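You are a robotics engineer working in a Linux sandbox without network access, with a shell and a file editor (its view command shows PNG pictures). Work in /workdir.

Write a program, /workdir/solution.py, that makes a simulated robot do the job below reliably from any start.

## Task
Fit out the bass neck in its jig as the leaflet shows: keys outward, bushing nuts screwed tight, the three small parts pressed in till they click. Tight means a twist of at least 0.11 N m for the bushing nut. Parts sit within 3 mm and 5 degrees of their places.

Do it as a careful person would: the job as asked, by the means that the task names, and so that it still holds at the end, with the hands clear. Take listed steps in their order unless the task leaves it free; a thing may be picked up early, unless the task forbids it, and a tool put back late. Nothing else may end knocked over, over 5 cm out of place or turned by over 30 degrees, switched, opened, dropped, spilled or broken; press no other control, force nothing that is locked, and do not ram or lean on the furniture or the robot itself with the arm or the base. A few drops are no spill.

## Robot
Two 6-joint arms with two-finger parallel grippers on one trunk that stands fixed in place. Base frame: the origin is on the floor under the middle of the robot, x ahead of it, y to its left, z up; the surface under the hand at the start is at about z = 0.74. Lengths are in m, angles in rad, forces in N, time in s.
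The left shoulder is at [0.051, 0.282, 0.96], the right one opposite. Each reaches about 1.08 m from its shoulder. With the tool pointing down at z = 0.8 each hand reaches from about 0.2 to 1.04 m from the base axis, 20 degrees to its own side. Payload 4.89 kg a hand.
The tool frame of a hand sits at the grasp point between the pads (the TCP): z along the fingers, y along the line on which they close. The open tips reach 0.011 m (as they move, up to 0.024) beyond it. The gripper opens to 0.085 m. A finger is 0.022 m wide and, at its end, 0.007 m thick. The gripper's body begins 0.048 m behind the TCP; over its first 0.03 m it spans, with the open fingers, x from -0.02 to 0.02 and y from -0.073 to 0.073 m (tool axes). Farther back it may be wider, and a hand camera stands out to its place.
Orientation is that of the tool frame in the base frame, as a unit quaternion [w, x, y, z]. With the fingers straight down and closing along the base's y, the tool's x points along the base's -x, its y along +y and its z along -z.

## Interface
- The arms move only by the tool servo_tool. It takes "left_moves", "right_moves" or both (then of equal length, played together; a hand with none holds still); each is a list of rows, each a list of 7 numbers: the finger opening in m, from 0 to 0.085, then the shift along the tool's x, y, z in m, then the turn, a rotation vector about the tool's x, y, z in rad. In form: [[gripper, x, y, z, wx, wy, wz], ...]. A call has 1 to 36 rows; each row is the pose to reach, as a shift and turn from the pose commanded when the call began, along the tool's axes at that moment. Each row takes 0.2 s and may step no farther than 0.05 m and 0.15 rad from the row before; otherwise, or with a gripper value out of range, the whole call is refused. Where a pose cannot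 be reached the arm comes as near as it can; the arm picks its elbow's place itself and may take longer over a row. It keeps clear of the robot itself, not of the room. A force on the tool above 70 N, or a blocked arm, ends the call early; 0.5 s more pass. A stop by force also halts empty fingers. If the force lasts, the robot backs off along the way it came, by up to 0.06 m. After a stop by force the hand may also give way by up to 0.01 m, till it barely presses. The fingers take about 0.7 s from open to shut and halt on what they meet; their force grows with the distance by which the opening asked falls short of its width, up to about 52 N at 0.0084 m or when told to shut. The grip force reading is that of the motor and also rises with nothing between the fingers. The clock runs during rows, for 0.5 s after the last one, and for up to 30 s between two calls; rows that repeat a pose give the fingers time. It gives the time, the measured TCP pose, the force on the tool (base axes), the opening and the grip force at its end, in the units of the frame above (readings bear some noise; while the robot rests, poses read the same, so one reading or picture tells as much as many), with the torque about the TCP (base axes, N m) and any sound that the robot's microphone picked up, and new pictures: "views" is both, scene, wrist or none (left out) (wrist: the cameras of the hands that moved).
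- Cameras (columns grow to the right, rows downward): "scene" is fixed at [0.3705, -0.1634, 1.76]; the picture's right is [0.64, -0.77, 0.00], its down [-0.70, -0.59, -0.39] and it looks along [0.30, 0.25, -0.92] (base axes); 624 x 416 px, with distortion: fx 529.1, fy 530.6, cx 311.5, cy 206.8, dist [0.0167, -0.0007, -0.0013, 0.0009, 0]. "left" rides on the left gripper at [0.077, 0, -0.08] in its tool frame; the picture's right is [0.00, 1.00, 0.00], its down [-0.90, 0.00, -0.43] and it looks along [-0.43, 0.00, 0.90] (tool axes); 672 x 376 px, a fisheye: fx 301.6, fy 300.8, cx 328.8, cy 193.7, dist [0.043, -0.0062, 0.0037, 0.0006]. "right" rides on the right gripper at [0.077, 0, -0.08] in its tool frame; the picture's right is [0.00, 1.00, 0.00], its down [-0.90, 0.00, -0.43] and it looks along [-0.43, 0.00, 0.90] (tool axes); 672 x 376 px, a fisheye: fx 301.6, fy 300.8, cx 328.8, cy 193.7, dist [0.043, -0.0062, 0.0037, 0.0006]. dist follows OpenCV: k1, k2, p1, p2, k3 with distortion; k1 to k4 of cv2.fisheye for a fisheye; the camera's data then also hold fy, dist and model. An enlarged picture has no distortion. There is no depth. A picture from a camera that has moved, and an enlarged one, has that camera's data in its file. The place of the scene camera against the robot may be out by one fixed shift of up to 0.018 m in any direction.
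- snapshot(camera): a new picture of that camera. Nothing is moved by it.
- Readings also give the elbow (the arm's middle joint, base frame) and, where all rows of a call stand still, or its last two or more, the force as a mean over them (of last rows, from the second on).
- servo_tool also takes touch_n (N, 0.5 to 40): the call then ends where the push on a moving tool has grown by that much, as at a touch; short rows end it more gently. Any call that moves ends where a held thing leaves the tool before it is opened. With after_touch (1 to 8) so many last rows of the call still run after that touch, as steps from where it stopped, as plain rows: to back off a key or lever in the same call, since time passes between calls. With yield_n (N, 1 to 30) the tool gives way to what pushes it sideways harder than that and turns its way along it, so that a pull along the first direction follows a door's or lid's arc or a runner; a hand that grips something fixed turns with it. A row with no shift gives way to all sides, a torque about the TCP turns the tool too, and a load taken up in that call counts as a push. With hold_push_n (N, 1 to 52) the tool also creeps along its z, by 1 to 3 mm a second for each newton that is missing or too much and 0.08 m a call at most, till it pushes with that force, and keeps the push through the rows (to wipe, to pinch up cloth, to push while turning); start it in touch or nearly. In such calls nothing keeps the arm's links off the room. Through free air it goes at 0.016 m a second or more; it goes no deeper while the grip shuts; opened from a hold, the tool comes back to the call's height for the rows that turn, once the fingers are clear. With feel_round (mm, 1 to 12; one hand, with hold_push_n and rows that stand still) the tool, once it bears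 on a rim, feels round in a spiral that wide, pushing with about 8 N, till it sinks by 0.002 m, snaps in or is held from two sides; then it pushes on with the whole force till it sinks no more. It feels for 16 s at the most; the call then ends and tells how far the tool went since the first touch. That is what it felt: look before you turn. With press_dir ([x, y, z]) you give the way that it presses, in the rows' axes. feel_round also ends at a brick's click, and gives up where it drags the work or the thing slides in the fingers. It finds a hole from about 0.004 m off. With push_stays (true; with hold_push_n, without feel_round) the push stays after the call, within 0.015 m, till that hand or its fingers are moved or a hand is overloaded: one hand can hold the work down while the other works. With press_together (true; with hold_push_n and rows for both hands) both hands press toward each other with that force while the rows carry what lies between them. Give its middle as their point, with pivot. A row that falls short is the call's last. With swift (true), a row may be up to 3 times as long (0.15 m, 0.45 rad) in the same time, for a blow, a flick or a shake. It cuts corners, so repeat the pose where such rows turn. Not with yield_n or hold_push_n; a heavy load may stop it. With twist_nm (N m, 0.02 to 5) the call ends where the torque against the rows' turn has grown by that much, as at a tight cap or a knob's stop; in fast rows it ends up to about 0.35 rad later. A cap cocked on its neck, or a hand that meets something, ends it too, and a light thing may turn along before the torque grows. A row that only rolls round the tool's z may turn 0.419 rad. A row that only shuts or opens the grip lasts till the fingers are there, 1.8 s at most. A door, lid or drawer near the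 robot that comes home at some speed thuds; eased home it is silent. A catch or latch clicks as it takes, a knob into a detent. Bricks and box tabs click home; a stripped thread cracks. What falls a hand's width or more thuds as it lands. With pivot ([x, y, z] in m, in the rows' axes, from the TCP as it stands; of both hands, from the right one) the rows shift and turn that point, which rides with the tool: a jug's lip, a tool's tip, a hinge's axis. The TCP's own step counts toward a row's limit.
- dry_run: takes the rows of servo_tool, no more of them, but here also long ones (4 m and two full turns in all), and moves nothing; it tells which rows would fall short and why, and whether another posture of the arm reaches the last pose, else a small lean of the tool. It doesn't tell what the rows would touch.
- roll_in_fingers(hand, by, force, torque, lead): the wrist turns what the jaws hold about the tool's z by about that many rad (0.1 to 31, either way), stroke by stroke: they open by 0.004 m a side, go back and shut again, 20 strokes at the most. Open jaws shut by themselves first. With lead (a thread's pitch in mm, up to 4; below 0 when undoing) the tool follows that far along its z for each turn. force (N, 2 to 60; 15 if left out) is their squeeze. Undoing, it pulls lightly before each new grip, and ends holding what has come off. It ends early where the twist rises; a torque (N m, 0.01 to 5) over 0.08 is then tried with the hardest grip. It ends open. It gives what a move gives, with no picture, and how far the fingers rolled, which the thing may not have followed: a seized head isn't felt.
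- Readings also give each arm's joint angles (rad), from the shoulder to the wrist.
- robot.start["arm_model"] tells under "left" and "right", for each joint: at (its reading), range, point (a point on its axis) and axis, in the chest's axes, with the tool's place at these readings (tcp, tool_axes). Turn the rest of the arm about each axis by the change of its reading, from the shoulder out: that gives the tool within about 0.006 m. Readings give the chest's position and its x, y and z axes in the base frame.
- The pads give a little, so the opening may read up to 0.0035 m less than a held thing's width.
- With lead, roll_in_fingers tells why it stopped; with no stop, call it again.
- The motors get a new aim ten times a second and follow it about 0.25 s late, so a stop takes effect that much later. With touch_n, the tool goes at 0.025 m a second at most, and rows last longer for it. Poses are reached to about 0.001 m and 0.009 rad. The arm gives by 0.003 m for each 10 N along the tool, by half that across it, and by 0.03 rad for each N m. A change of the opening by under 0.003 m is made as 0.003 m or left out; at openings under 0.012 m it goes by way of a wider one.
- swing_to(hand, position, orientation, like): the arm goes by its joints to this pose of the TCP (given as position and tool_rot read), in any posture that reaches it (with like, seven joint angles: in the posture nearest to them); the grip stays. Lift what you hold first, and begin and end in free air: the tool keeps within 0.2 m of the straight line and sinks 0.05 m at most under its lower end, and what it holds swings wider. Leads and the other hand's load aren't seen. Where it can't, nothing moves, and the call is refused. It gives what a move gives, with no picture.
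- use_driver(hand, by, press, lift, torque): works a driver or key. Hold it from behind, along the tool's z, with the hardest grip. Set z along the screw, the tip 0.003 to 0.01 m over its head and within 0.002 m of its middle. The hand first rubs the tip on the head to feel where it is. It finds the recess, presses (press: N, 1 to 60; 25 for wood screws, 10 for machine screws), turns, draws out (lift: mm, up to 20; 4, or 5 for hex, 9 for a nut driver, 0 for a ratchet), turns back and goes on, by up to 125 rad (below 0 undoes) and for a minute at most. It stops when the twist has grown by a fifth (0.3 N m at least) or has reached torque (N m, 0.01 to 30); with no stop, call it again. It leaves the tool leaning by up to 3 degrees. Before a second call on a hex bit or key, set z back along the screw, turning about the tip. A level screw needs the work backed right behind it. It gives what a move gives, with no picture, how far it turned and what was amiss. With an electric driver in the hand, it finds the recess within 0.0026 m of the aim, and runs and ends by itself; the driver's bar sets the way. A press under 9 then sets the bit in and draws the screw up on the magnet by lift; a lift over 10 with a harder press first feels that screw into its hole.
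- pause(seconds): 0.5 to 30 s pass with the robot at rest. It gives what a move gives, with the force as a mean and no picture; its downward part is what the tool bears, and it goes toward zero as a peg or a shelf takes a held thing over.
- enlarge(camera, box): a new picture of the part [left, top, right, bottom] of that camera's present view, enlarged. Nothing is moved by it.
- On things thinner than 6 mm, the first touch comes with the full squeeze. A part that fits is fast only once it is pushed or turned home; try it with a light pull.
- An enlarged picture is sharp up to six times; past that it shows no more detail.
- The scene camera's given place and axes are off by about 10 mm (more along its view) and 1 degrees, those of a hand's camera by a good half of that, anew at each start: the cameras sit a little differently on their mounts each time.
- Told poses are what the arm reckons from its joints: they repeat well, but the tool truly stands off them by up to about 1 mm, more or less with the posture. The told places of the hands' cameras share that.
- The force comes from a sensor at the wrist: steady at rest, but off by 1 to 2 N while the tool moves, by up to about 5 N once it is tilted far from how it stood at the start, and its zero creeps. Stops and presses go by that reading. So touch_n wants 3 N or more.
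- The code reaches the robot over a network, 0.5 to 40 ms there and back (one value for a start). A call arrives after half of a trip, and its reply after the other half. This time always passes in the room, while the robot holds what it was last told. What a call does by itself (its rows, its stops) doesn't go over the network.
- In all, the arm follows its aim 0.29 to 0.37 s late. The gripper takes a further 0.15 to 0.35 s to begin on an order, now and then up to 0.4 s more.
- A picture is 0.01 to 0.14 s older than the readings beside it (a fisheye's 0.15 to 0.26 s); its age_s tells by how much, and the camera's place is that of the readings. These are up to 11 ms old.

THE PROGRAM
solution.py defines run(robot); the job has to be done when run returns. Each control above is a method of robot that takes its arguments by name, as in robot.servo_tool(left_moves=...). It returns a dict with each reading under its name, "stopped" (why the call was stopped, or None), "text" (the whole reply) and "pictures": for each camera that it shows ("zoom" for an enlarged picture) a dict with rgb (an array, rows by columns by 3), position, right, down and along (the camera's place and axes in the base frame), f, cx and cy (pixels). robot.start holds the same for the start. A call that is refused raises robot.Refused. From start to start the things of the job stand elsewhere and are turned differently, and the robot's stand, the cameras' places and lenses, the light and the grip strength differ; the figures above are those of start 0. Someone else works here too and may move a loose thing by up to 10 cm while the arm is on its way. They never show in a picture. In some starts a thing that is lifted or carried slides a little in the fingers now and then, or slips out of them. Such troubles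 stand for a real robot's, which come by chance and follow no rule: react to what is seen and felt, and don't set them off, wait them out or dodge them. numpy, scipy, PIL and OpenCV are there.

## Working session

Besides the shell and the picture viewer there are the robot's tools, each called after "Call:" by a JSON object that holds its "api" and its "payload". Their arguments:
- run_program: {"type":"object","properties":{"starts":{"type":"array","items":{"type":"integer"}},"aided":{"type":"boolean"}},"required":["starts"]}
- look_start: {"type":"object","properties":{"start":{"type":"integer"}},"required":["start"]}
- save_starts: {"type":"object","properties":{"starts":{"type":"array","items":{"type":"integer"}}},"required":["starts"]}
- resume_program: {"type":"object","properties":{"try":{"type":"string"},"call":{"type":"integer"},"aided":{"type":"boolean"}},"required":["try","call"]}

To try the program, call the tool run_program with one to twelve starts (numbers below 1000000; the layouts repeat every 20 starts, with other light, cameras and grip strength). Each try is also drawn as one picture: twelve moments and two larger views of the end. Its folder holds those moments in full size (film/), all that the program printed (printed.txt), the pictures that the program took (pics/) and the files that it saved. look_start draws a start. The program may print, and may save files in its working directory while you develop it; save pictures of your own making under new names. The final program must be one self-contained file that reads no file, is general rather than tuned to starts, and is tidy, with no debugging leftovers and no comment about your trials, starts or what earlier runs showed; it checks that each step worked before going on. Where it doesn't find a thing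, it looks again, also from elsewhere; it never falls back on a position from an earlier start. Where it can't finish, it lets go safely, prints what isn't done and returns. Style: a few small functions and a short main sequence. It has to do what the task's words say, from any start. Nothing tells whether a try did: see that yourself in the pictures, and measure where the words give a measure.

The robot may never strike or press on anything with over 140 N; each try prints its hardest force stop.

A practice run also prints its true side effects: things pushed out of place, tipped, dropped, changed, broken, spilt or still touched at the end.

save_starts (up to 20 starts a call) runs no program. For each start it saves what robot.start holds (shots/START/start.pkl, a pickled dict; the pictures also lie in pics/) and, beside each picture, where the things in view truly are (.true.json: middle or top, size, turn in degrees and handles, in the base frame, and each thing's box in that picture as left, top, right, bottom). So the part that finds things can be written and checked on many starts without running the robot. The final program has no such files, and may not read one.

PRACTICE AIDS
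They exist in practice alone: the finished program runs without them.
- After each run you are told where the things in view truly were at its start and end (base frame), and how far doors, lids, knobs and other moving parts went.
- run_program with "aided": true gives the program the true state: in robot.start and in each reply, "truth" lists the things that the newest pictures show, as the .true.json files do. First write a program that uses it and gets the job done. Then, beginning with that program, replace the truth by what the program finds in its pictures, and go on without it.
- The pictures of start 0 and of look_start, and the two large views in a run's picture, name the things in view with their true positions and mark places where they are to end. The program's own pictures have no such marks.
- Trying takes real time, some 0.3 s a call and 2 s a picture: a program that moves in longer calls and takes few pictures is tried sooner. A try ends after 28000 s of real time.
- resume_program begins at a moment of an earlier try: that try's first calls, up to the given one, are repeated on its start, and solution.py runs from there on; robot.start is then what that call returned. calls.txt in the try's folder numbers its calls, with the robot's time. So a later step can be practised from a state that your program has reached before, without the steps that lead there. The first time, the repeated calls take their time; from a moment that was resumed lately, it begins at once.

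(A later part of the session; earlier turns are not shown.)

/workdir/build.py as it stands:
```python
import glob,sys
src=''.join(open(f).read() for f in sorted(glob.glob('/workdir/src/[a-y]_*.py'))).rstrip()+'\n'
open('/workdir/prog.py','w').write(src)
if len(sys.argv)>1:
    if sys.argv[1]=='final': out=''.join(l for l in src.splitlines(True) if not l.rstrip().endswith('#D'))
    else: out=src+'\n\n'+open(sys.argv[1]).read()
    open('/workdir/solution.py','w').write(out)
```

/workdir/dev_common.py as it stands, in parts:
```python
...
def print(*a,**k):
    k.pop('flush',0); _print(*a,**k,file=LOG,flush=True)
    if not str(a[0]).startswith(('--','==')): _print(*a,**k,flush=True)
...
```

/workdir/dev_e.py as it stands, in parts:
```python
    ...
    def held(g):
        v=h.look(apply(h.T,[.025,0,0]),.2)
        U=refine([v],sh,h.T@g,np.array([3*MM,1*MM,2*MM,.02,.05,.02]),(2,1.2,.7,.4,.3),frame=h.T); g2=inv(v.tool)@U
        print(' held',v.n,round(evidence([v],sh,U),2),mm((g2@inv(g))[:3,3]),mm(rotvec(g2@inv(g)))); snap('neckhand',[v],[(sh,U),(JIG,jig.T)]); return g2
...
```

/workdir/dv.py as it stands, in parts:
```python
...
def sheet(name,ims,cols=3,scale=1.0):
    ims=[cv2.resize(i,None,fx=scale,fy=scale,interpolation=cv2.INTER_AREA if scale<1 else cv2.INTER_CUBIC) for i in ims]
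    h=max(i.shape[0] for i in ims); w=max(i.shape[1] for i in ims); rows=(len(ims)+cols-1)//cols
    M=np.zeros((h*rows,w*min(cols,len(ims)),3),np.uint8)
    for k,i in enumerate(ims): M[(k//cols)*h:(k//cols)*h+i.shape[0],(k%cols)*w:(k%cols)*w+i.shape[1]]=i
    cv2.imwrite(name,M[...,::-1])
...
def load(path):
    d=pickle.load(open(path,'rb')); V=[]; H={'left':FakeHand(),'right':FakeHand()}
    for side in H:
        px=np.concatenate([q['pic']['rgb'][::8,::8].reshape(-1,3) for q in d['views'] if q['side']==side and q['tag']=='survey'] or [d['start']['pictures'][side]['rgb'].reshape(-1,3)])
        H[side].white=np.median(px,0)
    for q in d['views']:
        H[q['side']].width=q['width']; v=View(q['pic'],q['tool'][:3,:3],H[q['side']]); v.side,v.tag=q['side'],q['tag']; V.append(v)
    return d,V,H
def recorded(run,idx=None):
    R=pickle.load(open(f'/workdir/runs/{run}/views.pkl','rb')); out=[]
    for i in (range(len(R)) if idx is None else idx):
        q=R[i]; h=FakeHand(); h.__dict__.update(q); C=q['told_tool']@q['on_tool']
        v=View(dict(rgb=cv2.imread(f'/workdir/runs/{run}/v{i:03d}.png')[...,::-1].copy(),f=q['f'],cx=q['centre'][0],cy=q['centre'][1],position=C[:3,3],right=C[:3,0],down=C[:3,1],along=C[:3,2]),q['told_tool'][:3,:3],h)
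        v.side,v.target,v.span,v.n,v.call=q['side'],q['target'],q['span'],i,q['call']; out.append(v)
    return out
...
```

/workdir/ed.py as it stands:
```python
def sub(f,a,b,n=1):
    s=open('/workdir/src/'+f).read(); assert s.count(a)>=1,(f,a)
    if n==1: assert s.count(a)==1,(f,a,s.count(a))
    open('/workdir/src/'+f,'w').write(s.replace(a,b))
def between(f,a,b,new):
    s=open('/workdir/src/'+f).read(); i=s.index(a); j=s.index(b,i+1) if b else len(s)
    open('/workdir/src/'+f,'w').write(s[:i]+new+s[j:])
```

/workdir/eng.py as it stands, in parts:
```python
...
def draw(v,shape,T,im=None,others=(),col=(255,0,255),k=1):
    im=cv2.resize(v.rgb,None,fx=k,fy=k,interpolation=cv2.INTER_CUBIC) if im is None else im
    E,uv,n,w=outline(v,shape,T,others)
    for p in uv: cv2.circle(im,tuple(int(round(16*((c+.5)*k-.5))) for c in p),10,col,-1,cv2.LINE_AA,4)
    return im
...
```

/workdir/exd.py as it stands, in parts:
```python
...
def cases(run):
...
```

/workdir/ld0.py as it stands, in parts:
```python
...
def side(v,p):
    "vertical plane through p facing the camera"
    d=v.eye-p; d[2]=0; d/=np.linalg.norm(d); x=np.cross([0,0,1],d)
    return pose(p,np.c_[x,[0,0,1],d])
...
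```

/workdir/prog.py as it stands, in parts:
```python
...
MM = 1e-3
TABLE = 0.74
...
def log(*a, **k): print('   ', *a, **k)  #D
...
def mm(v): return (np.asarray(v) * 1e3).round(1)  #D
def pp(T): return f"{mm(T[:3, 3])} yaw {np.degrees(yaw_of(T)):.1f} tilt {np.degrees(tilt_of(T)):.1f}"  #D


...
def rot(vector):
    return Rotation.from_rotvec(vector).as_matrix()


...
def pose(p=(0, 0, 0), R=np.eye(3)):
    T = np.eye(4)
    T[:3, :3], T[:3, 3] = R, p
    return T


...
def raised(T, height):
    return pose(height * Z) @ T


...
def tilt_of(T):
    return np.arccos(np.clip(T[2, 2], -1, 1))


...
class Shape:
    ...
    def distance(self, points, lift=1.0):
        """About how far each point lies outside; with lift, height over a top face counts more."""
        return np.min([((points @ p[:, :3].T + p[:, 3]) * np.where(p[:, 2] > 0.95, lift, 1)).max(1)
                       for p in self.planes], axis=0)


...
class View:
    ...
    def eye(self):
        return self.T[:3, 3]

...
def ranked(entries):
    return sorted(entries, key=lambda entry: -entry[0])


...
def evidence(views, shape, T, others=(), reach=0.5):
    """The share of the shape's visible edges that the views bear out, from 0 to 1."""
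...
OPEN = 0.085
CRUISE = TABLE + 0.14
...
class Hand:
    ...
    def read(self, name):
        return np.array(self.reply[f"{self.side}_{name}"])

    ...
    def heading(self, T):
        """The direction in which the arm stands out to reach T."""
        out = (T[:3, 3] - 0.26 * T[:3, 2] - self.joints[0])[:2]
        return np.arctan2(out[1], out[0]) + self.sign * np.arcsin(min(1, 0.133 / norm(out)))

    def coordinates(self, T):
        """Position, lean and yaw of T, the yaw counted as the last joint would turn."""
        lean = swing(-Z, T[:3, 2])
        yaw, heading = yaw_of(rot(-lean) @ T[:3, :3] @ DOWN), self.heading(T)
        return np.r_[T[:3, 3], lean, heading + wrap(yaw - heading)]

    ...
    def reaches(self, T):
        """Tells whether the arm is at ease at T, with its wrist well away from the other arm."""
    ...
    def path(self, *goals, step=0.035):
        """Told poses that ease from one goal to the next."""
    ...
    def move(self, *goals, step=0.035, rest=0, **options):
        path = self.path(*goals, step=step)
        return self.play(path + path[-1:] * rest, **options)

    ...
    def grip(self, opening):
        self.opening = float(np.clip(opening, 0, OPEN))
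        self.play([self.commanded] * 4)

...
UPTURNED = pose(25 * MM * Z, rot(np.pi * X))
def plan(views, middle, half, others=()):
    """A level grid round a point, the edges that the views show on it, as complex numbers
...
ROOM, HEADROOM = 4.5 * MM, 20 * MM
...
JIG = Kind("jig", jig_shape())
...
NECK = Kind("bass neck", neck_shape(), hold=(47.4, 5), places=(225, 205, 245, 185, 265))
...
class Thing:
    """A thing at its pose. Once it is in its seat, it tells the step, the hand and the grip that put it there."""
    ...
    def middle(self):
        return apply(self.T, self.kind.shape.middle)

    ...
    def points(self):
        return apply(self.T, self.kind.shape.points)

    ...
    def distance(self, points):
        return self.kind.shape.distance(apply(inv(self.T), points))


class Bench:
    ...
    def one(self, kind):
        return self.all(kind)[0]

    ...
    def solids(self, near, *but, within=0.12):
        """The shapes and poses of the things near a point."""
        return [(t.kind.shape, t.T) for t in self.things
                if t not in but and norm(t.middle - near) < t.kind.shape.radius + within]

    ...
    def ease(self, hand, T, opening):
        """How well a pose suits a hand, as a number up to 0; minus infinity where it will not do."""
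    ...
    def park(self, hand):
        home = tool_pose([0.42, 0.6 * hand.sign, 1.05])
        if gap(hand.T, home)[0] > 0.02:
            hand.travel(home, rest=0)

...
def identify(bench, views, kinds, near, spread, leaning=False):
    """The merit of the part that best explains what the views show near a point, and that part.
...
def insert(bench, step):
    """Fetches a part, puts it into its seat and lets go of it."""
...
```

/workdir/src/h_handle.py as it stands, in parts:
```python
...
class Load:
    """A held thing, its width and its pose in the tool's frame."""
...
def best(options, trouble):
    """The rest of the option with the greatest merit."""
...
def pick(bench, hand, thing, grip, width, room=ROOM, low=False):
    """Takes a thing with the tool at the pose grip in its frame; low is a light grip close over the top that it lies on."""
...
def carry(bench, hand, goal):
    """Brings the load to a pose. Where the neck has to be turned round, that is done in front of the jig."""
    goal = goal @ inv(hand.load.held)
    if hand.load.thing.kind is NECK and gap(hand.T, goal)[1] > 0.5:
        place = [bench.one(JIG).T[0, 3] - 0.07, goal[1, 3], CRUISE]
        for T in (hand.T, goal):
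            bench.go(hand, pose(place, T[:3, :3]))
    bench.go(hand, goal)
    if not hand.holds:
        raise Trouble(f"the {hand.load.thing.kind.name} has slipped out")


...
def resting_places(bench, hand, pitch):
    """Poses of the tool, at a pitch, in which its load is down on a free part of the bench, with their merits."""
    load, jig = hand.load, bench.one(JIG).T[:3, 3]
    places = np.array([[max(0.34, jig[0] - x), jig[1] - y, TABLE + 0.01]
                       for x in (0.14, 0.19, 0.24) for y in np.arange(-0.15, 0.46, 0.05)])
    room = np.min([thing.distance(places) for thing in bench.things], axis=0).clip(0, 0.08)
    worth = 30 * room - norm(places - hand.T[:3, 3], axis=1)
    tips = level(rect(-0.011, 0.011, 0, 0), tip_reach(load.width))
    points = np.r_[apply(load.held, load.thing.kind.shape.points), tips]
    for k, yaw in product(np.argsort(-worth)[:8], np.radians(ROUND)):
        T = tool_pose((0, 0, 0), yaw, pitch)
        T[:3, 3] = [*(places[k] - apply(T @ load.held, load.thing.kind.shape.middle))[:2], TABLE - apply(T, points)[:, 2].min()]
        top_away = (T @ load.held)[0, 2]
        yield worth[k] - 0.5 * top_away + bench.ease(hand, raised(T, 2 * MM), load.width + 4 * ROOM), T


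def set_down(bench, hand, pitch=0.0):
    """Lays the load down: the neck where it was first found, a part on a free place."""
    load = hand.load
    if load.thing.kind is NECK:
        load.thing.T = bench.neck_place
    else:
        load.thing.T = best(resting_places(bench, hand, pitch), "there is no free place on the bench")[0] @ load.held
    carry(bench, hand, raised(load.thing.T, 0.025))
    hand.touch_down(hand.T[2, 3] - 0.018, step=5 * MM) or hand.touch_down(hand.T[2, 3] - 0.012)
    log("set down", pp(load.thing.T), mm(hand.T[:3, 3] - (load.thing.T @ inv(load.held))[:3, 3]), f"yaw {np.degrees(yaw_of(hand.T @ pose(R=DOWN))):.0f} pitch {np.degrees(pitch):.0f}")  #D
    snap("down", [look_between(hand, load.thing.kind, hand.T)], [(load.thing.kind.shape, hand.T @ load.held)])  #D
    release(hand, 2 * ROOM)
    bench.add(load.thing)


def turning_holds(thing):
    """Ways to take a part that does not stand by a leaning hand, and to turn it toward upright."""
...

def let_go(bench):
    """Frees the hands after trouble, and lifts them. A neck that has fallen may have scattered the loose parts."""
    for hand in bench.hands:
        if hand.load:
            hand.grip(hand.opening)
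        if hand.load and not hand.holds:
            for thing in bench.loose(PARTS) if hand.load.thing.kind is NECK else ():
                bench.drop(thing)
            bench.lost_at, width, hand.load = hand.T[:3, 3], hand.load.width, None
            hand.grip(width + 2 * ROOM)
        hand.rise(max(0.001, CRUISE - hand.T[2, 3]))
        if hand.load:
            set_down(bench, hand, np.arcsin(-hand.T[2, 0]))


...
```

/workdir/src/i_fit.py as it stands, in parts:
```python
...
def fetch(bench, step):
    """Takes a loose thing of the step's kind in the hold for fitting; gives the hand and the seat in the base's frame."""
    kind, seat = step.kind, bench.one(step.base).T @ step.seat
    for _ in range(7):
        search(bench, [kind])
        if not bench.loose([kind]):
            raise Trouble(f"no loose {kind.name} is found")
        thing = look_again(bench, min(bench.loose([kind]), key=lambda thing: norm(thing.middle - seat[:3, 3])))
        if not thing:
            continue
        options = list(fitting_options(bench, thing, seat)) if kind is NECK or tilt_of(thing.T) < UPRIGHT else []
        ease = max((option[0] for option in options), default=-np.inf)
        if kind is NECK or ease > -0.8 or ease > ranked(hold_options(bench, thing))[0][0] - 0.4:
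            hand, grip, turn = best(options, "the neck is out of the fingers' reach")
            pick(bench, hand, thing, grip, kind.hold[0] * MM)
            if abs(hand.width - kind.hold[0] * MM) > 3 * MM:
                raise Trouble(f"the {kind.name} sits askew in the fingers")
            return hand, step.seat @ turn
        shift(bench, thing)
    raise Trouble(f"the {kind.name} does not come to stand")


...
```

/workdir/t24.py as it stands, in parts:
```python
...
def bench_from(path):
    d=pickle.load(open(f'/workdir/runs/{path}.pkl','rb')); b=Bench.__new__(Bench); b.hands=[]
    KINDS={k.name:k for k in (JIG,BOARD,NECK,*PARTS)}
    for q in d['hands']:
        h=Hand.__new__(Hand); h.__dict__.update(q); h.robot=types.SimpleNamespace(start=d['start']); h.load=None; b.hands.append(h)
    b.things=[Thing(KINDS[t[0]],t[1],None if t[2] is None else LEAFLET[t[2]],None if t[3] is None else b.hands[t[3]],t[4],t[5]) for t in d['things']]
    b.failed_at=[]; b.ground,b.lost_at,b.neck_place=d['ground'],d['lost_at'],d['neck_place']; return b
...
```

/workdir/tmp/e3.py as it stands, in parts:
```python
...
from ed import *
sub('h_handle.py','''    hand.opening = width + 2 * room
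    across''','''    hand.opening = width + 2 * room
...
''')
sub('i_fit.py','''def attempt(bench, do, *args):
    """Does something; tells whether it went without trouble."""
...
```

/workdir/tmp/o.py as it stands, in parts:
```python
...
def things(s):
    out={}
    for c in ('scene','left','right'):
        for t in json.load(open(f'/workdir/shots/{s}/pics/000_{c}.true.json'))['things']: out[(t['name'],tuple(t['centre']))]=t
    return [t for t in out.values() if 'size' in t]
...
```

```bash
cd /workdir && cat > tmp/e4.py <<'EOF'
import sys; sys.path.insert(0,'/workdir')
from ed import *
sub('h_handle.py','''        top_away = (T @ load.held)[0, 2]
        yield worth[k] - 0.5 * top_away + bench.ease(hand, raised(T, 2 * MM), load.width + 4 * ROOM), T
''','''        laid = Thing(load.thing.kind, T @ load.held)
        handy = tilt_of(laid.T) < 0.5 or any(h.reaches(hold[1]) for h in bench.hands for hold in turning_holds(laid))
        yield worth[k] + 2 * handy + bench.ease(hand, raised(T, 2 * MM), load.width + 4 * ROOM), T
''')
EOF
python3 tmp/e4.py; python3 build.py; cat > t26.py <<'EOF'
from t24 import *
b=bench_from('024_start14/state06')
for t in b.things: print(t.kind.name,pp(t.T))
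J=b.one(JIG).T[:3,3]
grips=[g for _,g in NECK.grips()]
for dx,y,z in ((-.08,0,.92),(-.08,-.1,.92),(0,0,.95),(-.08,0,1.0)):
  print('at',dx,y,z)
  for yaw in range(0,180,15):
    out=[]
    for roll in (90,-90):
        T=pose([J[0]+dx,y,z],rot(np.radians(yaw)*Z)@rot(np.radians(roll)*X))@pose([-.225,0,-.012])
        # hand that grips the face
        out.append([(h.side[0],k) for h in b.hands for k in (0,1) if h.reaches(T@grips[k]) and h.reaches(T@raised(grips[k],.05))])
    print(yaw,out)
EOF
python3 t26.py
```

```text
jig [661.18   4.15 740.  ] yaw -89.93 tilt 0.00
parts board [633.21 139.26 740.01] yaw -90.63 tilt 0.01
machine head [686.15  30.18 758.  ] yaw -89.93 tilt 0.00
machine head [636.15  30.12 758.  ] yaw 90.07 tilt 0.00
machine head [686.21 -21.82 758.  ] yaw -89.93 tilt 0.00
machine head [636.21 -21.88 758.  ] yaw 90.07 tilt 0.00
at -0.08 0 0.92
0 [[], []]
15 [[], []]
30 [[('r', 0), ('r', 1)], [('l', 0), ('l', 1)]]
45 [[('r', 0), ('r', 1)], [('l', 0), ('l', 1)]]
60 [[], [('l', 0), ('l', 1)]]
75 [[], [('l', 0), ('l', 1), ('r', 0), ('r', 1)]]
90 [[], [('l', 0), ('l', 1), ('r', 0), ('r', 1)]]
105 [[], [('l', 0), ('l', 1), ('r', 0), ('r', 1)]]
120 [[], [('r', 0), ('r', 1)]]
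135 [[('l', 0), ('l', 1)], [('r', 0), ('r', 1)]]
150 [[('l', 0), ('l', 1)], [('r', 0), ('r', 1)]]
165 [[], []]
at -0.08 -0.1 0.92
0 [[], []]
15 [[], [('l', 0), ('l', 1), ('r', 0), ('r', 1)]]
30 [[('r', 0), ('r', 1)], [('l', 0), ('l', 1)]]
45 [[('r', 0), ('r', 1)], [('l', 0), ('l', 1)]]
60 [[('r', 0), ('r', 1)], [('l', 0), ('l', 1)]]
75 [[], [('l', 0), ('l', 1), ('r', 0), ('r', 1)]]
90 [[], [('l', 0), ('l', 1), ('r', 0), ('r', 1)]]
105 [[], [('r', 0), ('r', 1)]]
120 [[], [('r', 0), ('r', 1)]]
135 [[('l', 0), ('l', 1)], [('r', 0), ('r', 1)]]
150 [[], []]
165 [[], []]
at 0 0 0.95
0 [[], []]
15 [[], []]
30 [[('r', 0), ('r', 1)], [('l', 0), ('l', 1)]]
45 [[], [('l', 0), ('l', 1)]]
60 [[], [('l', 0), ('l', 1)]]
75 [[], [('l', 0), ('l', 1), ('r', 0), ('r', 1)]]
90 [[], [('l', 0), ('l', 1), ('r', 0), ('r', 1)]]
105 [[], [('l', 0), ('l', 1), ('r', 0), ('r', 1)]]
120 [[], [('r', 0), ('r', 1)]]
135 [[], [('r', 0), ('r', 1)]]
150 [[('l', 0), ('l', 1)], [('r', 0), ('r', 1)]]
165 [[], []]
at -0.08 0 1.0
0 [[], []]
15 [[], []]
30 [[('r', 0), ('r', 1)], [('l', 0), ('l', 1)]]
45 [[('r', 0), ('r', 1)], [('l', 0), ('l', 1)]]
60 [[], [('l', 0), ('l', 1)]]
75 [[], [('l', 0), ('l', 1), ('r', 0), ('r', 1)]]
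90 [[], [('l', 0), ('l', 1), ('r', 0), ('r', 1)]]
105 [[], [('l', 0), ('l', 1), ('r', 0), ('r', 1)]]
120 [[], [('r', 0), ('r', 1)]]
135 [[('l', 0), ('l', 1)], [('r', 0), ('r', 1)]]
150 [[('l', 0), ('l', 1)], [('r', 0), ('r', 1)]]
165 [[], []]
```

```bash
cd /workdir && cat > tmp/e5.py <<'EOF'
import sys; sys.path.insert(0,'/workdir')
from ed import *
sub('h_handle.py','''        load.thing.T = bench.neck_place
''','''        load.thing.T = bench.neck_place @ UPTURNED if load.held[2, 2] > 0 else bench.neck_place
''')
sub('h_handle.py','place = [bench.one(JIG).T[0, 3] - 0.07, goal[1, 3], CRUISE]','place = [bench.one(JIG).T[0, 3] - 0.07, goal[1, 3], max(goal[2, 3], CRUISE)]')
sub('h_handle.py','''def let_go(bench):''','''def handovers(bench, neck):
    """Ways to pass the upturned neck on: their merit, the hands, their grips, and its poses face down, on edge and face up."""
    def rated(hand, grips, *poses):
        return [(worth + sum(bench.ease(hand, T @ grip, opening) for T in poses), grip) for worth, grip in grips]

    opening, place = NECK.hold[0] * MM + 2 * ROOM, [bench.one(JIG).T[0, 3] - 0.08, -0.05, TABLE + 0.2]
    from_behind = [(worth, UPTURNED @ raised(grip, -3 * MM)) for worth, grip in NECK.grips()]
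    for (giver, taker), yaw, roll in product((bench.hands, bench.hands[::-1]), (35, 145, 215, 325), (1, -1)):
        poses = [pose(place, rot(np.radians(yaw) * Z) @ rot(roll * angle * X)) @ pose(-NECK.shape.middle)
                 for angle in (np.pi, np.pi / 2, 0)]
        gives = rated(giver, from_behind, neck.T, *poses[:2])
        takes = rated(taker, NECK.grips(), *poses[1:], raised(bench.neck_place, 0.1))
        for (a, give), (b, take) in product(gives, takes):
            if abs(give[0, 3] - take[0, 3]) > 0.035:
                yield a + b, giver, taker, give, take, poses


def turn_over(bench, neck):
    """Passes a neck that lies on its face from one hand to the other, which lays it down face up."""
    giver, taker, give, take, (down, on_edge, up) = best(handovers(bench, neck), "the neck cannot be turned over")
    pick(bench, giver, neck, give, NECK.hold[0] * MM)
    carry(bench, giver, down)
    taker.opening, passed = OPEN, False
    if giver.move(on_edge @ give) and taker.move(*(on_edge @ raised(take, back) for back in (0.15, 0.05)), rest=2):
        taker.grip(0 if taker.move(on_edge @ take, step=5 * MM, touch_n=6) else OPEN)
        passed = taker.holds
    log("handover", passed, giver.side, mm(taker.width), mm(giver.width), taker.read("contact_force"), mm(taker.T[:3, 3] - (on_edge @ take)[:3, 3]))  #D
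    if passed:
        taker.load, giver.load = Load(neck, giver.load.width, inv(take)), None
    free, holder = (giver, taker) if passed else (taker, giver)
    free.grip(OPEN)
    free.move(free.T @ pose(-0.15 * Z))
    bench.park(free)
    holder.move(up @ take if passed else down @ give)
    set_down(bench, holder)


def let_go(bench):''')
sub('i_fit.py','''        if not thing:
            continue
        options''','''        if thing and kind is NECK and tilt_of(thing.T) > np.pi / 2:
            thing = turn_over(bench, thing)
        if not thing:
            continue
        options''')
EOF
python3 tmp/e5.py; python3 build.py; cat > t26.py <<'EOF'
from t24 import *
b=bench_from('024_start14/state06')
J=b.one(JIG).T
print(pp(b.neck_place))
for T in (pose([.6,-.0,TABLE+.0],rot(-1.5*Z))@pose([0,-.12,0])@UPTURNED, b.neck_place@UPTURNED):
    n=Thing(NECK,T); b.things.append(n); t0=time.time()
    O=ranked(o for o in handovers(b,n) if o[0]>-np.inf); print(len(O),time.time()-t0)
    for o in O[:3]:
        m,g,t,give,take,P=o
        print(f'{m:.2f}',g.side,mm(give[:3,3]),mm(take[:3,3]),[np.round(h.coordinates(U)[6]-h.heading(U),2) for h,U in ((g,T@give),(g,P[0]@give),(g,P[1]@give),(t,P[1]@take),(t,P[2]@take),(t,b.neck_place@take))], (P[1]@give)[:3,2])
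    b.things.remove(n)
EOF
python3 t26.py
```

```text
[ 813.5  -148.57  740.  ] yaw -97.20 tilt 0.02
86 1.7154297828674316
-1.07 left [185.    -0.     1.96] [225.     0.    26.04] [np.float64(-0.72), np.float64(-0.07), np.float64(-0.45), np.float64(-0.59), np.float64(-0.97), np.float64(-1.58)] [-0.5736 -0.8192  0.    ]
-1.10 left [205.    -0.     1.96] [245.     0.    26.04] [np.float64(-0.71), np.float64(-0.07), np.float64(-0.44), np.float64(-0.57), np.float64(-0.95), np.float64(-1.55)] [-0.5736 -0.8192  0.    ]
-1.11 left [185.    -0.     1.96] [225.     0.    26.04] [np.float64(-0.72), np.float64(1.16), np.float64(0.91), np.float64(0.57), np.float64(0.19), np.float64(-1.58)] [ 0.5736 -0.8192  0.    ]
0 1.7738487720489502
```

```bash
cd /workdir && cat > tmp/e6.py <<'EOF'
import sys; sys.path.insert(0,'/workdir')
from ed import *
between('h_handle.py','def set_down(','    carry(bench, hand, raised(load.thing.T, 0.025))','''def neck_places(bench, hand):
    """The same for the neck: where it was first found, or along the front of the jig."""
    side, jig = UPTURNED if hand.load.held[2, 2] > 0 else np.eye(4), bench.one(JIG).T
    beds = [jig @ pose([x, -y, 0], rot(yaw * Z)) @ pose(-0.2 * X)
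            for x, y, yaw in product((0, 0.1, 0.2, 0.3), (0.15, 0.2), (0, np.pi))]
    for bed in [bench.neck_place, *beds]:
        neck, T = Thing(NECK, bed @ side), bed @ side @ inv(hand.load.held)
        room = min(min(neck.distance(t.points).min(), t.distance(neck.points).min()) for t in bench.things)
        yield 100 * min(room, 0.015) + 0.7 * (bed is bench.neck_place) + bench.ease(hand, T, OPEN), T


def set_down(bench, hand, pitch=0.0):
    """Lays the load down on a free place."""
    load = hand.load
    places = neck_places(bench, hand) if load.thing.kind is NECK else resting_places(bench, hand, pitch)
    load.thing.T = best(places, "there is no free place on the bench")[0] @ load.held
''')
sub('h_handle.py','*poses[1:], raised(bench.neck_place, 0.1))','*poses[1:])')
EOF
python3 tmp/e6.py; python3 build.py; cat >> t26.py <<'EOF'
    t.load=Load(n,.0474,inv(take))
    for m,T in ranked(neck_places(b,t))[:4]: print('   ',f'{m:.2f}',pp(T@inv(take)))
EOF
sed -i 's/,(t,b.neck_place@take)//' t26.py; python3 t26.py
```

```text
[ 813.5  -148.57  740.  ] yaw -97.20 tilt 0.02
172 1.4158740043640137
-0.94 right [185.    -0.     1.96] [225.     0.    26.04] [np.float64(1.43), np.float64(-1.01), np.float64(-0.64), np.float64(-0.47), np.float64(-0.07)] [0.5736 0.8192 0.    ]
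-0.94 right [205.    -0.     1.96] [245.     0.    26.04] [np.float64(1.48), np.float64(-1.04), np.float64(-0.68), np.float64(-0.48), np.float64(-0.07)] [0.5736 0.8192 0.    ]
-0.97 right [205.    -0.     1.96] [245.     0.    26.04] [np.float64(-1.66), np.float64(0.2), np.float64(0.58), np.float64(0.8), np.float64(1.08)] [-0.5736  0.8192  0.    ]
    1.45 [460.94 203.92 740.  ] yaw -89.93 tilt 0.00
    1.41 [461.06 103.92 740.  ] yaw -89.93 tilt 0.00
    1.37 [ 461.41 -196.08  740.  ] yaw 90.07 tilt 0.00
    1.36 [461.18   3.92 740.  ] yaw -89.93 tilt 0.00
86 1.5381512641906738
-1.03 right [185.    -0.     1.96] [225.     0.    26.04] [np.float64(1.51), np.float64(-1.01), np.float64(-0.64), np.float64(-0.47), np.float64(-0.07)] [0.5736 0.8192 0.    ]
-1.05 right [205.    -0.     1.96] [245.     0.    26.04] [np.float64(1.53), np.float64(-1.04), np.float64(-0.68), np.float64(-0.48), np.float64(-0.07)] [0.5736 0.8192 0.    ]
-1.06 right [185.    -0.     1.96] [225.     0.    26.04] [np.float64(-1.63), np.float64(0.2), np.float64(0.59), np.float64(0.84), np.float64(1.11)] [-0.5736  0.8192  0.    ]
    1.46 [460.94 203.92 740.  ] yaw -89.93 tilt 0.00
    1.42 [461.06 103.92 740.  ] yaw -89.93 tilt 0.00
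    1.37 [461.18   3.92 740.  ] yaw -89.93 tilt 0.00
    1.37 [511.18   3.98 740.  ] yaw -89.93 tilt 0.00
```

```bash
cd /workdir && ls runs | tail -30 | tr '\n' ' '; python3 - <<'EOF'
import pickle
R=pickle.load(open('runs/024_start14/views.pkl','rb'))
print(len(R)); print(R[200]['truth'])
EOF
grep -c examine runs/02[2-4]*/log.txt
```

```text
020_start29 021_start30 021_start31 021_start32 021_start33 021_start34 021_start35 021_start36 021_start37 021_start38 021_start39 022_start0 022_start1 023_start11 023_start12 023_start14 023_start16 023_start18 023_start19 023_start2 023_start3 023_start4 023_start5 024_start11 024_start12 024_start14 024_start19 024_start3 024_start5 025_start5 890
[{'name': 'bass neck', 'centre': [0.576, -0.232, 0.764], 'size': [0.504, 0.081, 0.025], 'yaw': -129.0, 'tilt': 177, 'foot_top_z': [0.74, 0.788]}, {'name': 'machine head', 'centre': [0.71, 0.028, 0.785], 'size': [0.03, 0.072, 0.053], 'yaw': -90.0, 'tilt': 0, 'foot_top_z': [0.758, 0.811]}, {'name': 'machine head', 'centre': [0.614, 0.028, 0.785], 'size': [0.03, 0.072, 0.053], 'yaw': 90.0, 'tilt': 0, 'foot_top_z': [0.758, 0.811]}, {'name': 'machine head', 'centre': [0.709, -0.023, 0.785], 'size': [0.03, 0.072, 0.053], 'yaw': -90.0, 'tilt': 0, 'foot_top_z': [0.758, 0.811]}, {'name': 'machine head', 'centre': [0.614, -0.024, 0.785], 'size': [0.03, 0.072, 0.053], 'yaw': 90.0, 'tilt': 0, 'foot_top_z': [0.758, 0.811]}, {'name': 'bushing nut', 'centre': [0.771, 0.031, 0.748], 'size': [0.022, 0.022, 0.016], 'yaw': 18.0, 'tilt': 0, 'foot_top_z': [0.74, 0.755]}, {'name': 'bushing nut', 'centre': [0.521, 0.108, 0.75], 'size': [0.022, 0.022, 0.016], 'yaw': 134.0, 'tilt': 111, 'foot_top_z': [0.737, 0.763]}, {'name': 'bushing nut', 'centre': [0.524, -0.197, 0.748], 'size': [0.022, 0.022, 0.016], 'yaw':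 30.0, 'tilt': 0, 'foot_top_z': [0.74, 0.755]}, {'name': 'bushing nut', 'centre': [0.506, -0.082, 0.748], 'size': [0.022, 0.022, 0.016], 'yaw': -144.0, 'tilt': 0, 'foot_top_z': [0.74, 0.755]}, {'name': 'string nut', 'centre': [0.697, 0.183, 0.755], 'size': [0.006, 0.043, 0.011], 'yaw': 105.0, 'tilt': 90, 'foot_top_z': [0.752, 0.758]}, {'name': 'truss rod cover', 'centre': [0.869, 0.029, 0.744], 'size': [0.034, 0.022, 0.008], 'yaw': 135.0, 'tilt': 0, 'foot_top_z': [0.74, 0.748]}, {'name': 'string retainer', 'centre': [0.45, -0.123, 0.749], 'size': [0.016, 0.016, 0.019], 'yaw': -156.0, 'tilt': 0, 'foot_top_z': [0.74, 0.759]}, {'name': 'bass neck leaflet', 'centre': [0.982, -0.234, 0.879], 'size': [0.42, 0.17, 0.277], 'yaw': -94.0, 'tilt': 0, 'foot_top_z': [0.74, 1.017]}, {'name': 'scrap tray', 'centre': [0.62, 0.705, 0.752], 'size': [0.11, 0.13, 0.024], 'yaw': -90.0, 'tilt': 0, 'foot_top_z': [0.74, 0.764]}, {'name': 'bass pickup', 'centre': [0.61, 0.815, 0.753], 'size': [0.034, 0.092, 0.027], 'yaw': -90.0, 'tilt': 0, 'foot_top_z': [0.74, 0.767]}, {'name': 'bass body', 'centre': [0.686, 0.428, 0.767], 'size': [0.352, 0.264, 0.054], 'yaw': -90.0, 'tilt': 0, 'foot_top_z': [0.74, 0.794]}]
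runs/023_start11/log.txt:4
runs/023_start12/log.txt:7
runs/023_start14/log.txt:6
runs/023_start16/log.txt:27
runs/023_start18/log.txt:28
runs/023_start19/log.txt:7
runs/023_start2/log.txt:28
runs/023_start3/log.txt:21
runs/023_start4/log.txt:28
runs/023_start5/log.txt:6
runs/024_start11/log.txt:37
runs/024_start12/log.txt:27
runs/024_start14/log.txt:26
runs/024_start19/log.txt:62
runs/024_start3/log.txt:39
runs/024_start5/log.txt:85
```

```bash
cd /workdir && cat > t27.py <<'EOF'
# features of true and false examine results
from exd import *
import sys
cv2.setNumThreads(1)
def clutter(views,thing,others):
    grid,_,busy=plan(views,np.r_[thing.middle[:2],thing.points[:,2].min()],(thing.kind.shape.radius+.02,)*2,others+[(thing.kind.shape,thing.T)])
    return busy.mean()
out=[]
for run in sys.argv[2:]:
    R=pickle.load(open(f'runs/{run}/views.pkl','rb'))
    for b,m,kind,(p,yaw,tilt),idx in cases(run):
        V=recorded(run,idx); tr=[t for i in idx for t in (R[i]['truth'] or [])]
        near=V[0].target
        m2,t=identify(b,V,[kind],near,.012,leaning=True)
        if t is None: continue
        ok=any(q['name']==kind.name and norm(np.array(q['centre'][:2])-t.middle[:2])<.012 for q in tr)
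        others=b.solids(t.middle,within=.07)
        ev=[evidence([v],kind.shape,t.T,others) for v in V]; ev3=[evidence([v],kind.shape,t.T,others,reach=.3) for v in V]
        c=clutter(V,t,others)
        print(run,idx,kind.name,'TRUE ' if ok else 'false',f'{m:.2f} {m2:.2f} tilt {np.degrees(tilt_of(t.T)):.0f} ev',np.round(ev,2),np.round(ev3,2),f'clutter {c:.3f}',flush=True)
        out.append((run,idx,kind.name,ok,m2,t.T,ev,ev3,c))
pickle.dump(out,open(f'tmp/feat{sys.argv[1]}.pkl','wb'))
EOF
(timeout 560 python3 t27.py a 024_start19 024_start14 024_start12 > tmp/t27a.txt 2>&1 &  timeout 560 python3 t27.py b 024_start5 024_start11 > tmp/t27b.txt 2>&1; wait); wc -l tmp/t27?.txt; cat tmp/t27a.txt tmp/t27b.txt | awk '{print}' | grep -E "false|bushing" | cut -c5-140
```

```text
  103 tmp/t27a.txt
   58 tmp/t27b.txt
  161 total
start19 [54, 55] bushing nut TRUE  1.14 1.14 tilt 1 ev [0.72 0.76] [0.58 0.63] clutter 0.111
start19 [58, 59] bushing nut TRUE  1.15 1.15 tilt 1 ev [0.77 0.66] [0.66 0.58] clutter 0.111
start19 [62, 63] bushing nut TRUE  1.19 1.19 tilt 0 ev [0.73 0.75] [0.65 0.66] clutter 0.149
start19 [72] string nut false 1.05 1.05 tilt 141 ev [0.83] [0.82] clutter 0.190
start19 [73, 74] bushing nut false 0.55 0.55 tilt 59 ev [0.54 0.39] [0.4 0.3] clutter 0.359
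start19 [75] bushing nut false 1.01 1.01 tilt 49 ev [0.71] [0.54] clutter 0.320
start19 [117, 118] bushing nut TRUE  1.07 1.07 tilt 2 ev [0.71 0.69] [0.55 0.53] clutter 0.126
start19 [123, 124] bushing nut TRUE  1.22 1.22 tilt 1 ev [0.8  0.79] [0.69 0.64] clutter 0.114
start19 [129, 130] bushing nut TRUE  1.21 1.21 tilt 2 ev [0.82 0.78] [0.7  0.66] clutter 0.107
start19 [145, 146] bushing nut false 0.69 0.69 tilt 110 ev [0.57 0.42] [0.42 0.33] clutter 0.426
start19 [152, 153] bushing nut false 0.79 0.79 tilt 107 ev [0.56 0.54] [0.45 0.43] clutter 0.426
start19 [154, 155] bushing nut false 0.77 0.77 tilt 106 ev [0.54 0.53] [0.43 0.43] clutter 0.418
start19 [160, 161] bushing nut false 0.72 0.72 tilt 111 ev [0.58 0.53] [0.45 0.38] clutter 0.456
start19 [162, 163] bushing nut false 0.52 0.52 tilt 111 ev [0.43 0.42] [0.3 0.3] clutter 0.446
start19 [166, 167] bushing nut false 0.57 0.57 tilt 110 ev [0.41 0.48] [0.29 0.38] clutter 0.181
start19 [196, 197] bushing nut false 0.50 0.50 tilt 62 ev [0.58 0.33] [0.48 0.25] clutter 0.371
start19 [199, 200] bushing nut false 0.38 0.38 tilt 100 ev [0.28 0.17] [0.24 0.12] clutter 0.088
start19 [208, 209] bushing nut false 0.68 0.68 tilt 109 ev [0.57 0.41] [0.44 0.33] clutter 0.423
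start19 [210, 211] bushing nut false 0.56 0.56 tilt 104 ev [0.58 0.37] [0.44 0.28] clutter 0.338
start19 [212, 213] bushing nut false 0.51 0.51 tilt 110 ev [0.43 0.42] [0.33 0.3 ] clutter 0.432
start19 [242, 243] bushing nut TRUE  0.87 0.89 tilt 60 ev [0.7  0.65] [0.6  0.57] clutter 0.101
start19 [244, 245] bushing nut TRUE  0.63 0.63 tilt 55 ev [0.45 0.41] [0.31 0.29] clutter 0.100
start19 [250, 251] bushing nut TRUE  0.81 0.82 tilt 62 ev [0.58 0.63] [0.41 0.52] clutter 0.099
start19 [252, 253] bushing nut TRUE  0.87 0.89 tilt 60 ev [0.7  0.65] [0.6  0.56] clutter 0.101
start19 [256, 257] bushing nut TRUE  0.84 0.84 tilt 59 ev [0.64 0.59] [0.55 0.48] clutter 0.127
start19 [260, 261] bushing nut TRUE  0.75 0.75 tilt 99 ev [0.66 0.51] [0.56 0.39] clutter 0.121
start19 [266, 267] bushing nut TRUE  0.86 0.86 tilt 99 ev [0.65 0.51] [0.55 0.4 ] clutter 0.120
start19 [268, 269] bushing nut TRUE  0.87 0.87 tilt 99 ev [0.65 0.53] [0.56 0.42] clutter 0.120
start19 [272, 273] bushing nut TRUE  1.16 1.16 tilt 2 ev [0.75 0.78] [0.6  0.67] clutter 0.111
start19 [283, 284] string nut false 0.79 0.79 tilt 159 ev [0.73 0.62] [0.69 0.45] clutter 0.168
start19 [286, 287] string nut false 0.93 0.93 tilt 158 ev [0.81 0.76] [0.78 0.65] clutter 0.200
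start19 [289] string nut false 1.03 1.03 tilt 152 ev [0.82] [0.79] clutter 0.180
start19 [290] string nut false 0.74 0.74 tilt 157 ev [0.55] [0.46] clutter 0.214
start14 [56, 57] bushing nut TRUE  1.08 1.08 tilt 1 ev [0.69 0.71] [0.58 0.6 ] clutter 0.113
start14 [60, 61] bushing nut TRUE  0.81 0.81 tilt 109 ev [0.59 0.6 ] [0.43 0.51] clutter 0.129
start14 [62, 63] bushing nut TRUE  1.23 1.23 tilt 1 ev [0.81 0.81] [0.71 0.68] clutter 0.185
start14 [68, 69] bushing nut TRUE  1.18 1.18 tilt 0 ev [0.81 0.79] [0.73 0.72] clutter 0.120
start14 [74] string nut false 1.04 1.04 tilt 131 ev [0.84] [0.82] clutter 0.187
start14 [112, 113] bushing nut TRUE  1.18 1.18 tilt 2 ev [0.77 0.8 ] [0.63 0.65] clutter 0.180
start14 [150, 151] bushing nut TRUE  1.09 1.09 tilt 1 ev [0.7  0.71] [0.59 0.58] clutter 0.120
start14 [152, 153] bushing nut TRUE  0.82 0.82 tilt 109 ev [0.57 0.58] [0.45 0.47] clutter 0.126
start14 [154, 155] bushing nut TRUE  1.16 1.16 tilt 1 ev [0.72 0.76] [0.59 0.63] clutter 0.156
start14 [158, 159] bushing nut TRUE  1.16 1.16 tilt 0 ev [0.77 0.84] [0.68 0.73] clutter 0.117
start12 [53, 54] bushing nut TRUE  1.21 1.21 tilt 1 ev [0.79 0.81] [0.68 0.7 ] clutter 0.099
start12 [59, 60] bushing nut TRUE  1.16 1.16 tilt 1 ev [0.76 0.75] [0.65 0.65] clutter 0.132
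start12 [63, 64] bushing nut TRUE  1.26 1.26 tilt 1 ev [0.84 0.84] [0.74 0.69] clutter 0.186
start12 [67, 68] bushing nut TRUE  1.10 1.10 tilt 178 ev [0.76 0.76] [0.65 0.62] clutter 0.159
start12 [101, 102] bushing nut TRUE  1.23 1.23 tilt 1 ev [0.84 0.82] [0.74 0.68] clutter 0.188
start12 [127, 128] bushing nut TRUE  1.11 1.11 tilt 179 ev [0.84 0.8 ] [0.72 0.71] clutter 0.159
start12 [131, 132] bushing nut TRUE  1.11 1.11 tilt 1 ev [0.78 0.69] [0.66 0.54] clutter 0.119
start12 [137, 138] bushing nut TRUE  1.23 1.23 tilt 1 ev [0.82 0.85] [0.69 0.74] clutter 0.102
start12 [143, 144] bushing nut TRUE  1.18 1.18 tilt 1 ev [0.81 0.79] [0.68 0.68] clutter 0.091
start12 [149, 150] bushing nut TRUE  0.90 0.90 tilt 109 ev [0.61 0.54] [0.5  0.44] clutter 0.115
start12 [153, 154] bushing nut TRUE  1.15 1.15 tilt 2 ev [0.73 0.76] [0.58 0.62] clutter 0.101
start5 [58, 59] bushing nut TRUE  1.11 1.11 tilt 177 ev [0.73 0.69] [0.59 0.56] clutter 0.138
start5 [60, 61] bushing nut TRUE  1.17 1.17 tilt 1 ev [0.75 0.73] [0.6 0.6] clutter 0.140
start5 [64, 65] bushing nut TRUE  1.13 1.13 tilt 2 ev [0.72 0.78] [0.59 0.65] clutter 0.221
start5 [66, 67] bushing nut TRUE  1.21 1.21 tilt 2 ev [0.82 0.68] [0.68 0.53] clutter 0.238
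```

```bash
cd /workdir && cat tmp/t27a.txt tmp/t27b.txt | grep -v -E "bushing" | grep -v -E "head TRUE .* tilt [0-3] " | cut -c5-140; cat tmp/t27a.txt tmp/t27b.txt | grep -E "head TRUE .* tilt [0-3] " | awk '{print $NF}' | sort -n | sed -n '1p;$p'; grep -n -B1 -A3 "examine.*string nut" runs/024_start14/log.txt | head -40
```

```text
start19 [56, 57] string retainer TRUE  1.47 1.47 tilt 1 ev [0.85 0.83] [0.75 0.74] clutter 0.105
start19 [70, 71] truss rod cover TRUE  1.38 1.38 tilt 0 ev [0.79 0.8 ] [0.66 0.68] clutter 0.170
start19 [72] string nut false 1.05 1.05 tilt 141 ev [0.83] [0.82] clutter 0.190
start19 [102, 103] truss rod cover TRUE  1.37 1.37 tilt 1 ev [0.79 0.79] [0.64 0.69] clutter 0.165
start19 [283, 284] string nut false 0.79 0.79 tilt 159 ev [0.73 0.62] [0.69 0.45] clutter 0.168
start19 [286, 287] string nut false 0.93 0.93 tilt 158 ev [0.81 0.76] [0.78 0.65] clutter 0.200
start19 [289] string nut false 1.03 1.03 tilt 152 ev [0.82] [0.79] clutter 0.180
start19 [290] string nut false 0.74 0.74 tilt 157 ev [0.55] [0.46] clutter 0.214
start19 [295, 296] string nut TRUE  1.18 1.18 tilt 91 ev [0.69 0.76] [0.52 0.7 ] clutter 0.110
start19 [297, 298] string nut TRUE  1.19 1.19 tilt 92 ev [0.73 0.75] [0.58 0.7 ] clutter 0.109
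start19 [301, 302] string nut TRUE  1.30 1.30 tilt 90 ev [0.82 0.83] [0.72 0.73] clutter 0.089
start19 [305, 306] string nut TRUE  1.33 1.33 tilt 1 ev [0.9  0.89] [0.83 0.82] clutter 0.105
start19 [320, 321] string nut TRUE  1.32 1.32 tilt 0 ev [0.8  0.85] [0.7  0.72] clutter 0.092
start19 [327, 328] truss rod cover TRUE  1.39 1.39 tilt 0 ev [0.8  0.83] [0.74 0.68] clutter 0.076
start19 [334, 335] string retainer TRUE  1.50 1.50 tilt 1 ev [0.88 0.84] [0.83 0.78] clutter 0.107
start14 [54, 55] string retainer TRUE  1.44 1.44 tilt 1 ev [0.81 0.83] [0.73 0.74] clutter 0.124
start14 [72, 73] truss rod cover TRUE  1.30 1.30 tilt 0 ev [0.83 0.81] [0.75 0.7 ] clutter 0.083
start14 [74] string nut false 1.04 1.04 tilt 131 ev [0.84] [0.82] clutter 0.187
start14 [148, 149] string retainer TRUE  1.44 1.44 tilt 1 ev [0.82 0.85] [0.74 0.77] clutter 0.134
start14 [156, 157] truss rod cover TRUE  1.39 1.39 tilt 0 ev [0.83 0.88] [0.75 0.81] clutter 0.078
start14 [160, 161] string nut TRUE  1.30 1.30 tilt 91 ev [0.87 0.83] [0.79 0.75] clutter 0.158
start12 [61, 62] string retainer TRUE  1.31 1.31 tilt 0 ev [0.77 0.75] [0.67 0.68] clutter 0.104
start12 [71, 72] truss rod cover TRUE  1.33 1.33 tilt 1 ev [0.78 0.8 ] [0.68 0.69] clutter 0.089
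start12 [73, 74] string nut TRUE  1.25 1.25 tilt 90 ev [0.77 0.82] [0.67 0.73] clutter 0.173
start12 [168, 169] string nut TRUE  1.26 1.26 tilt 89 ev [0.8  0.82] [0.69 0.75] clutter 0.070
start12 [172, 173] string nut TRUE  1.30 1.30 tilt 1 ev [0.9  0.85] [0.83 0.76] clutter 0.075
start12 [180, 181] truss rod cover TRUE  1.30 1.30 tilt 1 ev [0.79 0.77] [0.69 0.66] clutter 0.077
start12 [184, 185] truss rod cover TRUE  1.38 1.38 tilt 1 ev [0.83 0.83] [0.77 0.76] clutter 0.077
start12 [191, 192] string retainer TRUE  1.28 1.28 tilt 1 ev [0.69 0.72] [0.48 0.63] clutter 0.102
start5 [54, 55] string retainer TRUE  1.38 1.38 tilt 1 ev [0.79 0.75] [0.67 0.66] clutter 0.105
start5 [68, 69] string nut TRUE  1.24 1.24 tilt 89 ev [0.84 0.77] [0.77 0.68] clutter 0.054
start5 [70, 71] truss rod cover TRUE  1.35 1.35 tilt 1 ev [0.76 0.76] [0.61 0.64] clutter 0.123
start5 [95, 96] machine head TRUE  0.98 0.98 tilt 102 ev [0.69 0.61] [0.56 0.48] clutter 0.093
start5 [97, 98] machine head TRUE  0.99 0.99 tilt 102 ev [0.71 0.61] [0.57 0.5 ] clutter 0.093
start5 [107, 108] machine head TRUE  0.93 0.93 tilt 103 ev [0.66 0.6 ] [0.53 0.47] clutter 0.097
start5 [109, 110] machine head TRUE  0.90 0.90 tilt 101 ev [0.59 0.56] [0.44 0.43] clutter 0.097
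start5 [113, 114] machine head TRUE  0.78 0.78 tilt 103 ev [0.61 0.59] [0.45 0.44] clutter 0.095
start5 [117, 118] machine head TRUE  0.68 0.68 tilt 100 ev [0.55 0.5 ] [0.39 0.35] clutter 0.098
start5 [123, 124] machine head TRUE  0.93 0.93 tilt 104 ev [0.61 0.62] [0.47 0.48] clutter 0.117
start5 [125, 126] machine head TRUE  0.99 0.99 tilt 103 ev [0.67 0.66] [0.54 0.52] clutter 0.114
start5 [129, 130] machine head TRUE  0.75 0.75 tilt 103 ev [0.52 0.59] [0.37 0.46] clutter 0.101
start5 [135, 136] machine head TRUE  1.02 1.02 tilt 103 ev [0.7  0.68] [0.59 0.56] clutter 0.117
start5 [137, 138] machine head TRUE  1.03 1.03 tilt 103 ev [0.69 0.7 ] [0.58 0.59] clutter 0.120
start5 [141, 142] machine head TRUE  0.74 0.74 tilt 103 ev [0.57 0.57] [0.42 0.44] clutter 0.096
start5 [147, 148] machine head TRUE  0.98 0.98 tilt 103 ev [0.68 0.63] [0.53 0.47] clutter 0.114
start5 [149, 150] machine head TRUE  0.93 0.93 tilt 103 ev [0.59 0.61] [0.41 0.43] clutter 0.113
start5 [153, 154] machine head TRUE  0.71 0.71 tilt 103 ev [0.52 0.57] [0.37 0.42] clutter 0.092
start5 [159, 160] machine head TRUE  0.97 0.97 tilt 103 ev [0.66 0.63] [0.51 0.5 ] clutter 0.115
start5 [161, 162] machine head TRUE  1.00 1.00 tilt 103 ev [0.68 0.66] [0.55 0.54] clutter 0.114
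start5 [165, 166] machine head TRUE  0.82 0.82 tilt 103 ev [0.64 0.63] [0.49 0.51] clutter 0.099
start5 [169, 170] machine head TRUE  0.78 0.78 tilt 103 ev [0.59 0.6 ] [0.44 0.45] clutter 0.094
start5 [175, 176] machine head TRUE  0.99 0.99 tilt 103 ev [0.68 0.64] [0.55 0.52] clutter 0.115
start5 [177, 178] machine head TRUE  0.97 0.97 tilt 103 ev [0.66 0.6 ] [0.53 0.44] clutter 0.114
start5 [181, 182] machine head TRUE  0.78 0.78 tilt 103 ev [0.62 0.59] [0.46 0.46] clutter 0.095
start5 [191, 192] machine head TRUE  0.96 0.96 tilt 103 ev [0.63 0.64] [0.49 0.5 ] clutter 0.118
start5 [193, 194] machine head TRUE  0.90 0.90 tilt 103 ev [0.59 0.59] [0.43 0.44] clutter 0.119
start5 [197, 198] machine head TRUE  0.79 0.79 tilt 103 ev [0.6  0.59] [0.43 0.46] clutter 0.098
start5 [201, 202] machine head TRUE  0.77 0.77 tilt 103 ev [0.6  0.59] [0.45 0.45] clutter 0.094
start5 [207, 208] machine head TRUE  0.97 0.97 tilt 103 ev [0.65 0.64] [0.51 0.46] clutter 0.115
start5 [209, 210] machine head TRUE  0.95 0.95 tilt 103 ev [0.62 0.62] [0.47 0.42] clutter 0.117
start5 [213, 214] machine head TRUE  0.81 0.81 tilt 103 ev [0.64 0.61] [0.48 0.49] clutter 0.098
start5 [217, 218] machine head TRUE  0.70 0.70 tilt 103 ev [0.49 0.57] [0.36 0.42] clutter 0.092
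start5 [223, 224] machine head TRUE  0.97 0.97 tilt 103 ev [0.65 0.63] [0.51 0.46] clutter 0.115
start5 [225, 226] machine head TRUE  0.99 0.99 tilt 103 ev [0.67 0.65] [0.53 0.52] clutter 0.118
start5 [229, 230] machine head TRUE  0.73 0.73 tilt 103 ev [0.56 0.54] [0.38 0.38] clutter 0.097
start5 [235, 236] machine head TRUE  0.90 0.90 tilt 103 ev [0.55 0.59] [0.4  0.38] clutter 0.115
start5 [237, 238] machine head TRUE  0.96 0.96 tilt 103 ev [0.64 0.63] [0.49 0.46] clutter 0.118
start5 [241, 242] machine head TRUE  0.79 0.79 tilt 103 ev [0.61 0.6 ] [0.46 0.45] clutter 0.097
start5 [245, 246] machine head TRUE  0.74 0.74 tilt 102 ev [0.55 0.55] [0.41 0.37] clutter 0.097
start5 [251, 252] machine head TRUE  0.94 0.94 tilt 103 ev [0.63 0.61] [0.48 0.47] clutter 0.117
start5 [253, 254] machine head TRUE  0.88 0.88 tilt 103 ev [0.56 0.56] [0.38 0.39] clutter 0.114
start5 [257, 258] machine head TRUE  0.69 0.69 tilt 103 ev [0.52 0.52] [0.38 0.37] clutter 0.106
start5 [263, 264] machine head TRUE  0.99 0.99 tilt 103 ev [0.66 0.67] [0.51 0.55] clutter 0.118
start5 [265, 266] machine head TRUE  0.93 0.93 tilt 103 ev [0.65 0.57] [0.49 0.42] clutter 0.120
start5 [269, 270] machine head TRUE  0.77 0.77 tilt 103 ev [0.61 0.59] [0.43 0.46] clutter 0.098
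start5 [275, 276] machine head TRUE  0.98 0.98 tilt 103 ev [0.66 0.64] [0.51 0.51] clutter 0.116
0.053
0.123
25-    spot 0.89 string nut [888.5 233.8 751.6] yaw 5.8 tilt 165.8
26:    examine 1.04 ('string nut', '[887.4 243.  750.5] yaw 33.8 tilt 130.7') [74]
27-== state 0 at call 197, real 723 s, cpu 132 s, sim None
28-    
29--- step 0 machine head
--
133-    spot 1.13 string nut [692.4 189.8 755.2] yaw -52.9 tilt 88.3
134:    examine 1.30 ('string nut', '[692.4 189.7 755.1] yaw -52.6 tilt 90.9') [160, 161]
135-    survey 28 [162]
136-    big bass neck 0.23 [666.2 -26.6 740. ] yaw 86.0 tilt 0.0
137-      aslant 0.015 0 0.25 [672.8 -44.4 737.6] yaw 88.8 tilt 3.9
```

```bash
cd /workdir && cat > t28.py <<'EOF'
from exd import *
F=pickle.load(open('tmp/featb.pkl','rb')) if os.path.exists('tmp/featb.pkl') else None
ims=[]
for b,m,kind,(p,yaw,tilt),idx in cases('024_start5'):
    if idx[0] in (117,129,135):
        V=recorded('024_start5',idx); m2,t=identify(b,V,[kind],V[0].target,.012,leaning=True); print(idx,m2,pp(t.T),mm(V[0].target),mm(t.core))
        ims+=[draw(v,[(kind.shape,t.T)]) for v in V]
sheet('tmp/a.png',ims,2,.8)
EOF
python3 t28.py
```

```text
[117, 118] 0.6849414957678847 [ 404.7  -349.16  753.71] yaw 175.95 tilt 100.43 [ 372.04 -325.98  750.2 ] [ 378.64 -348.7   748.91]
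[129, 130] 0.7512722714905117 [ 399.62 -347.75  754.46] yaw -177.74 tilt 102.57 [ 372.05 -325.99  750.09] [ 373.76 -348.46  748.7 ]
[135, 136] 1.0187748840942747 [ 399.65 -347.34  755.57] yaw -175.39 tilt 103.24 [ 372.51 -349.01  750.42] [ 373.91 -349.01  749.5 ]
```

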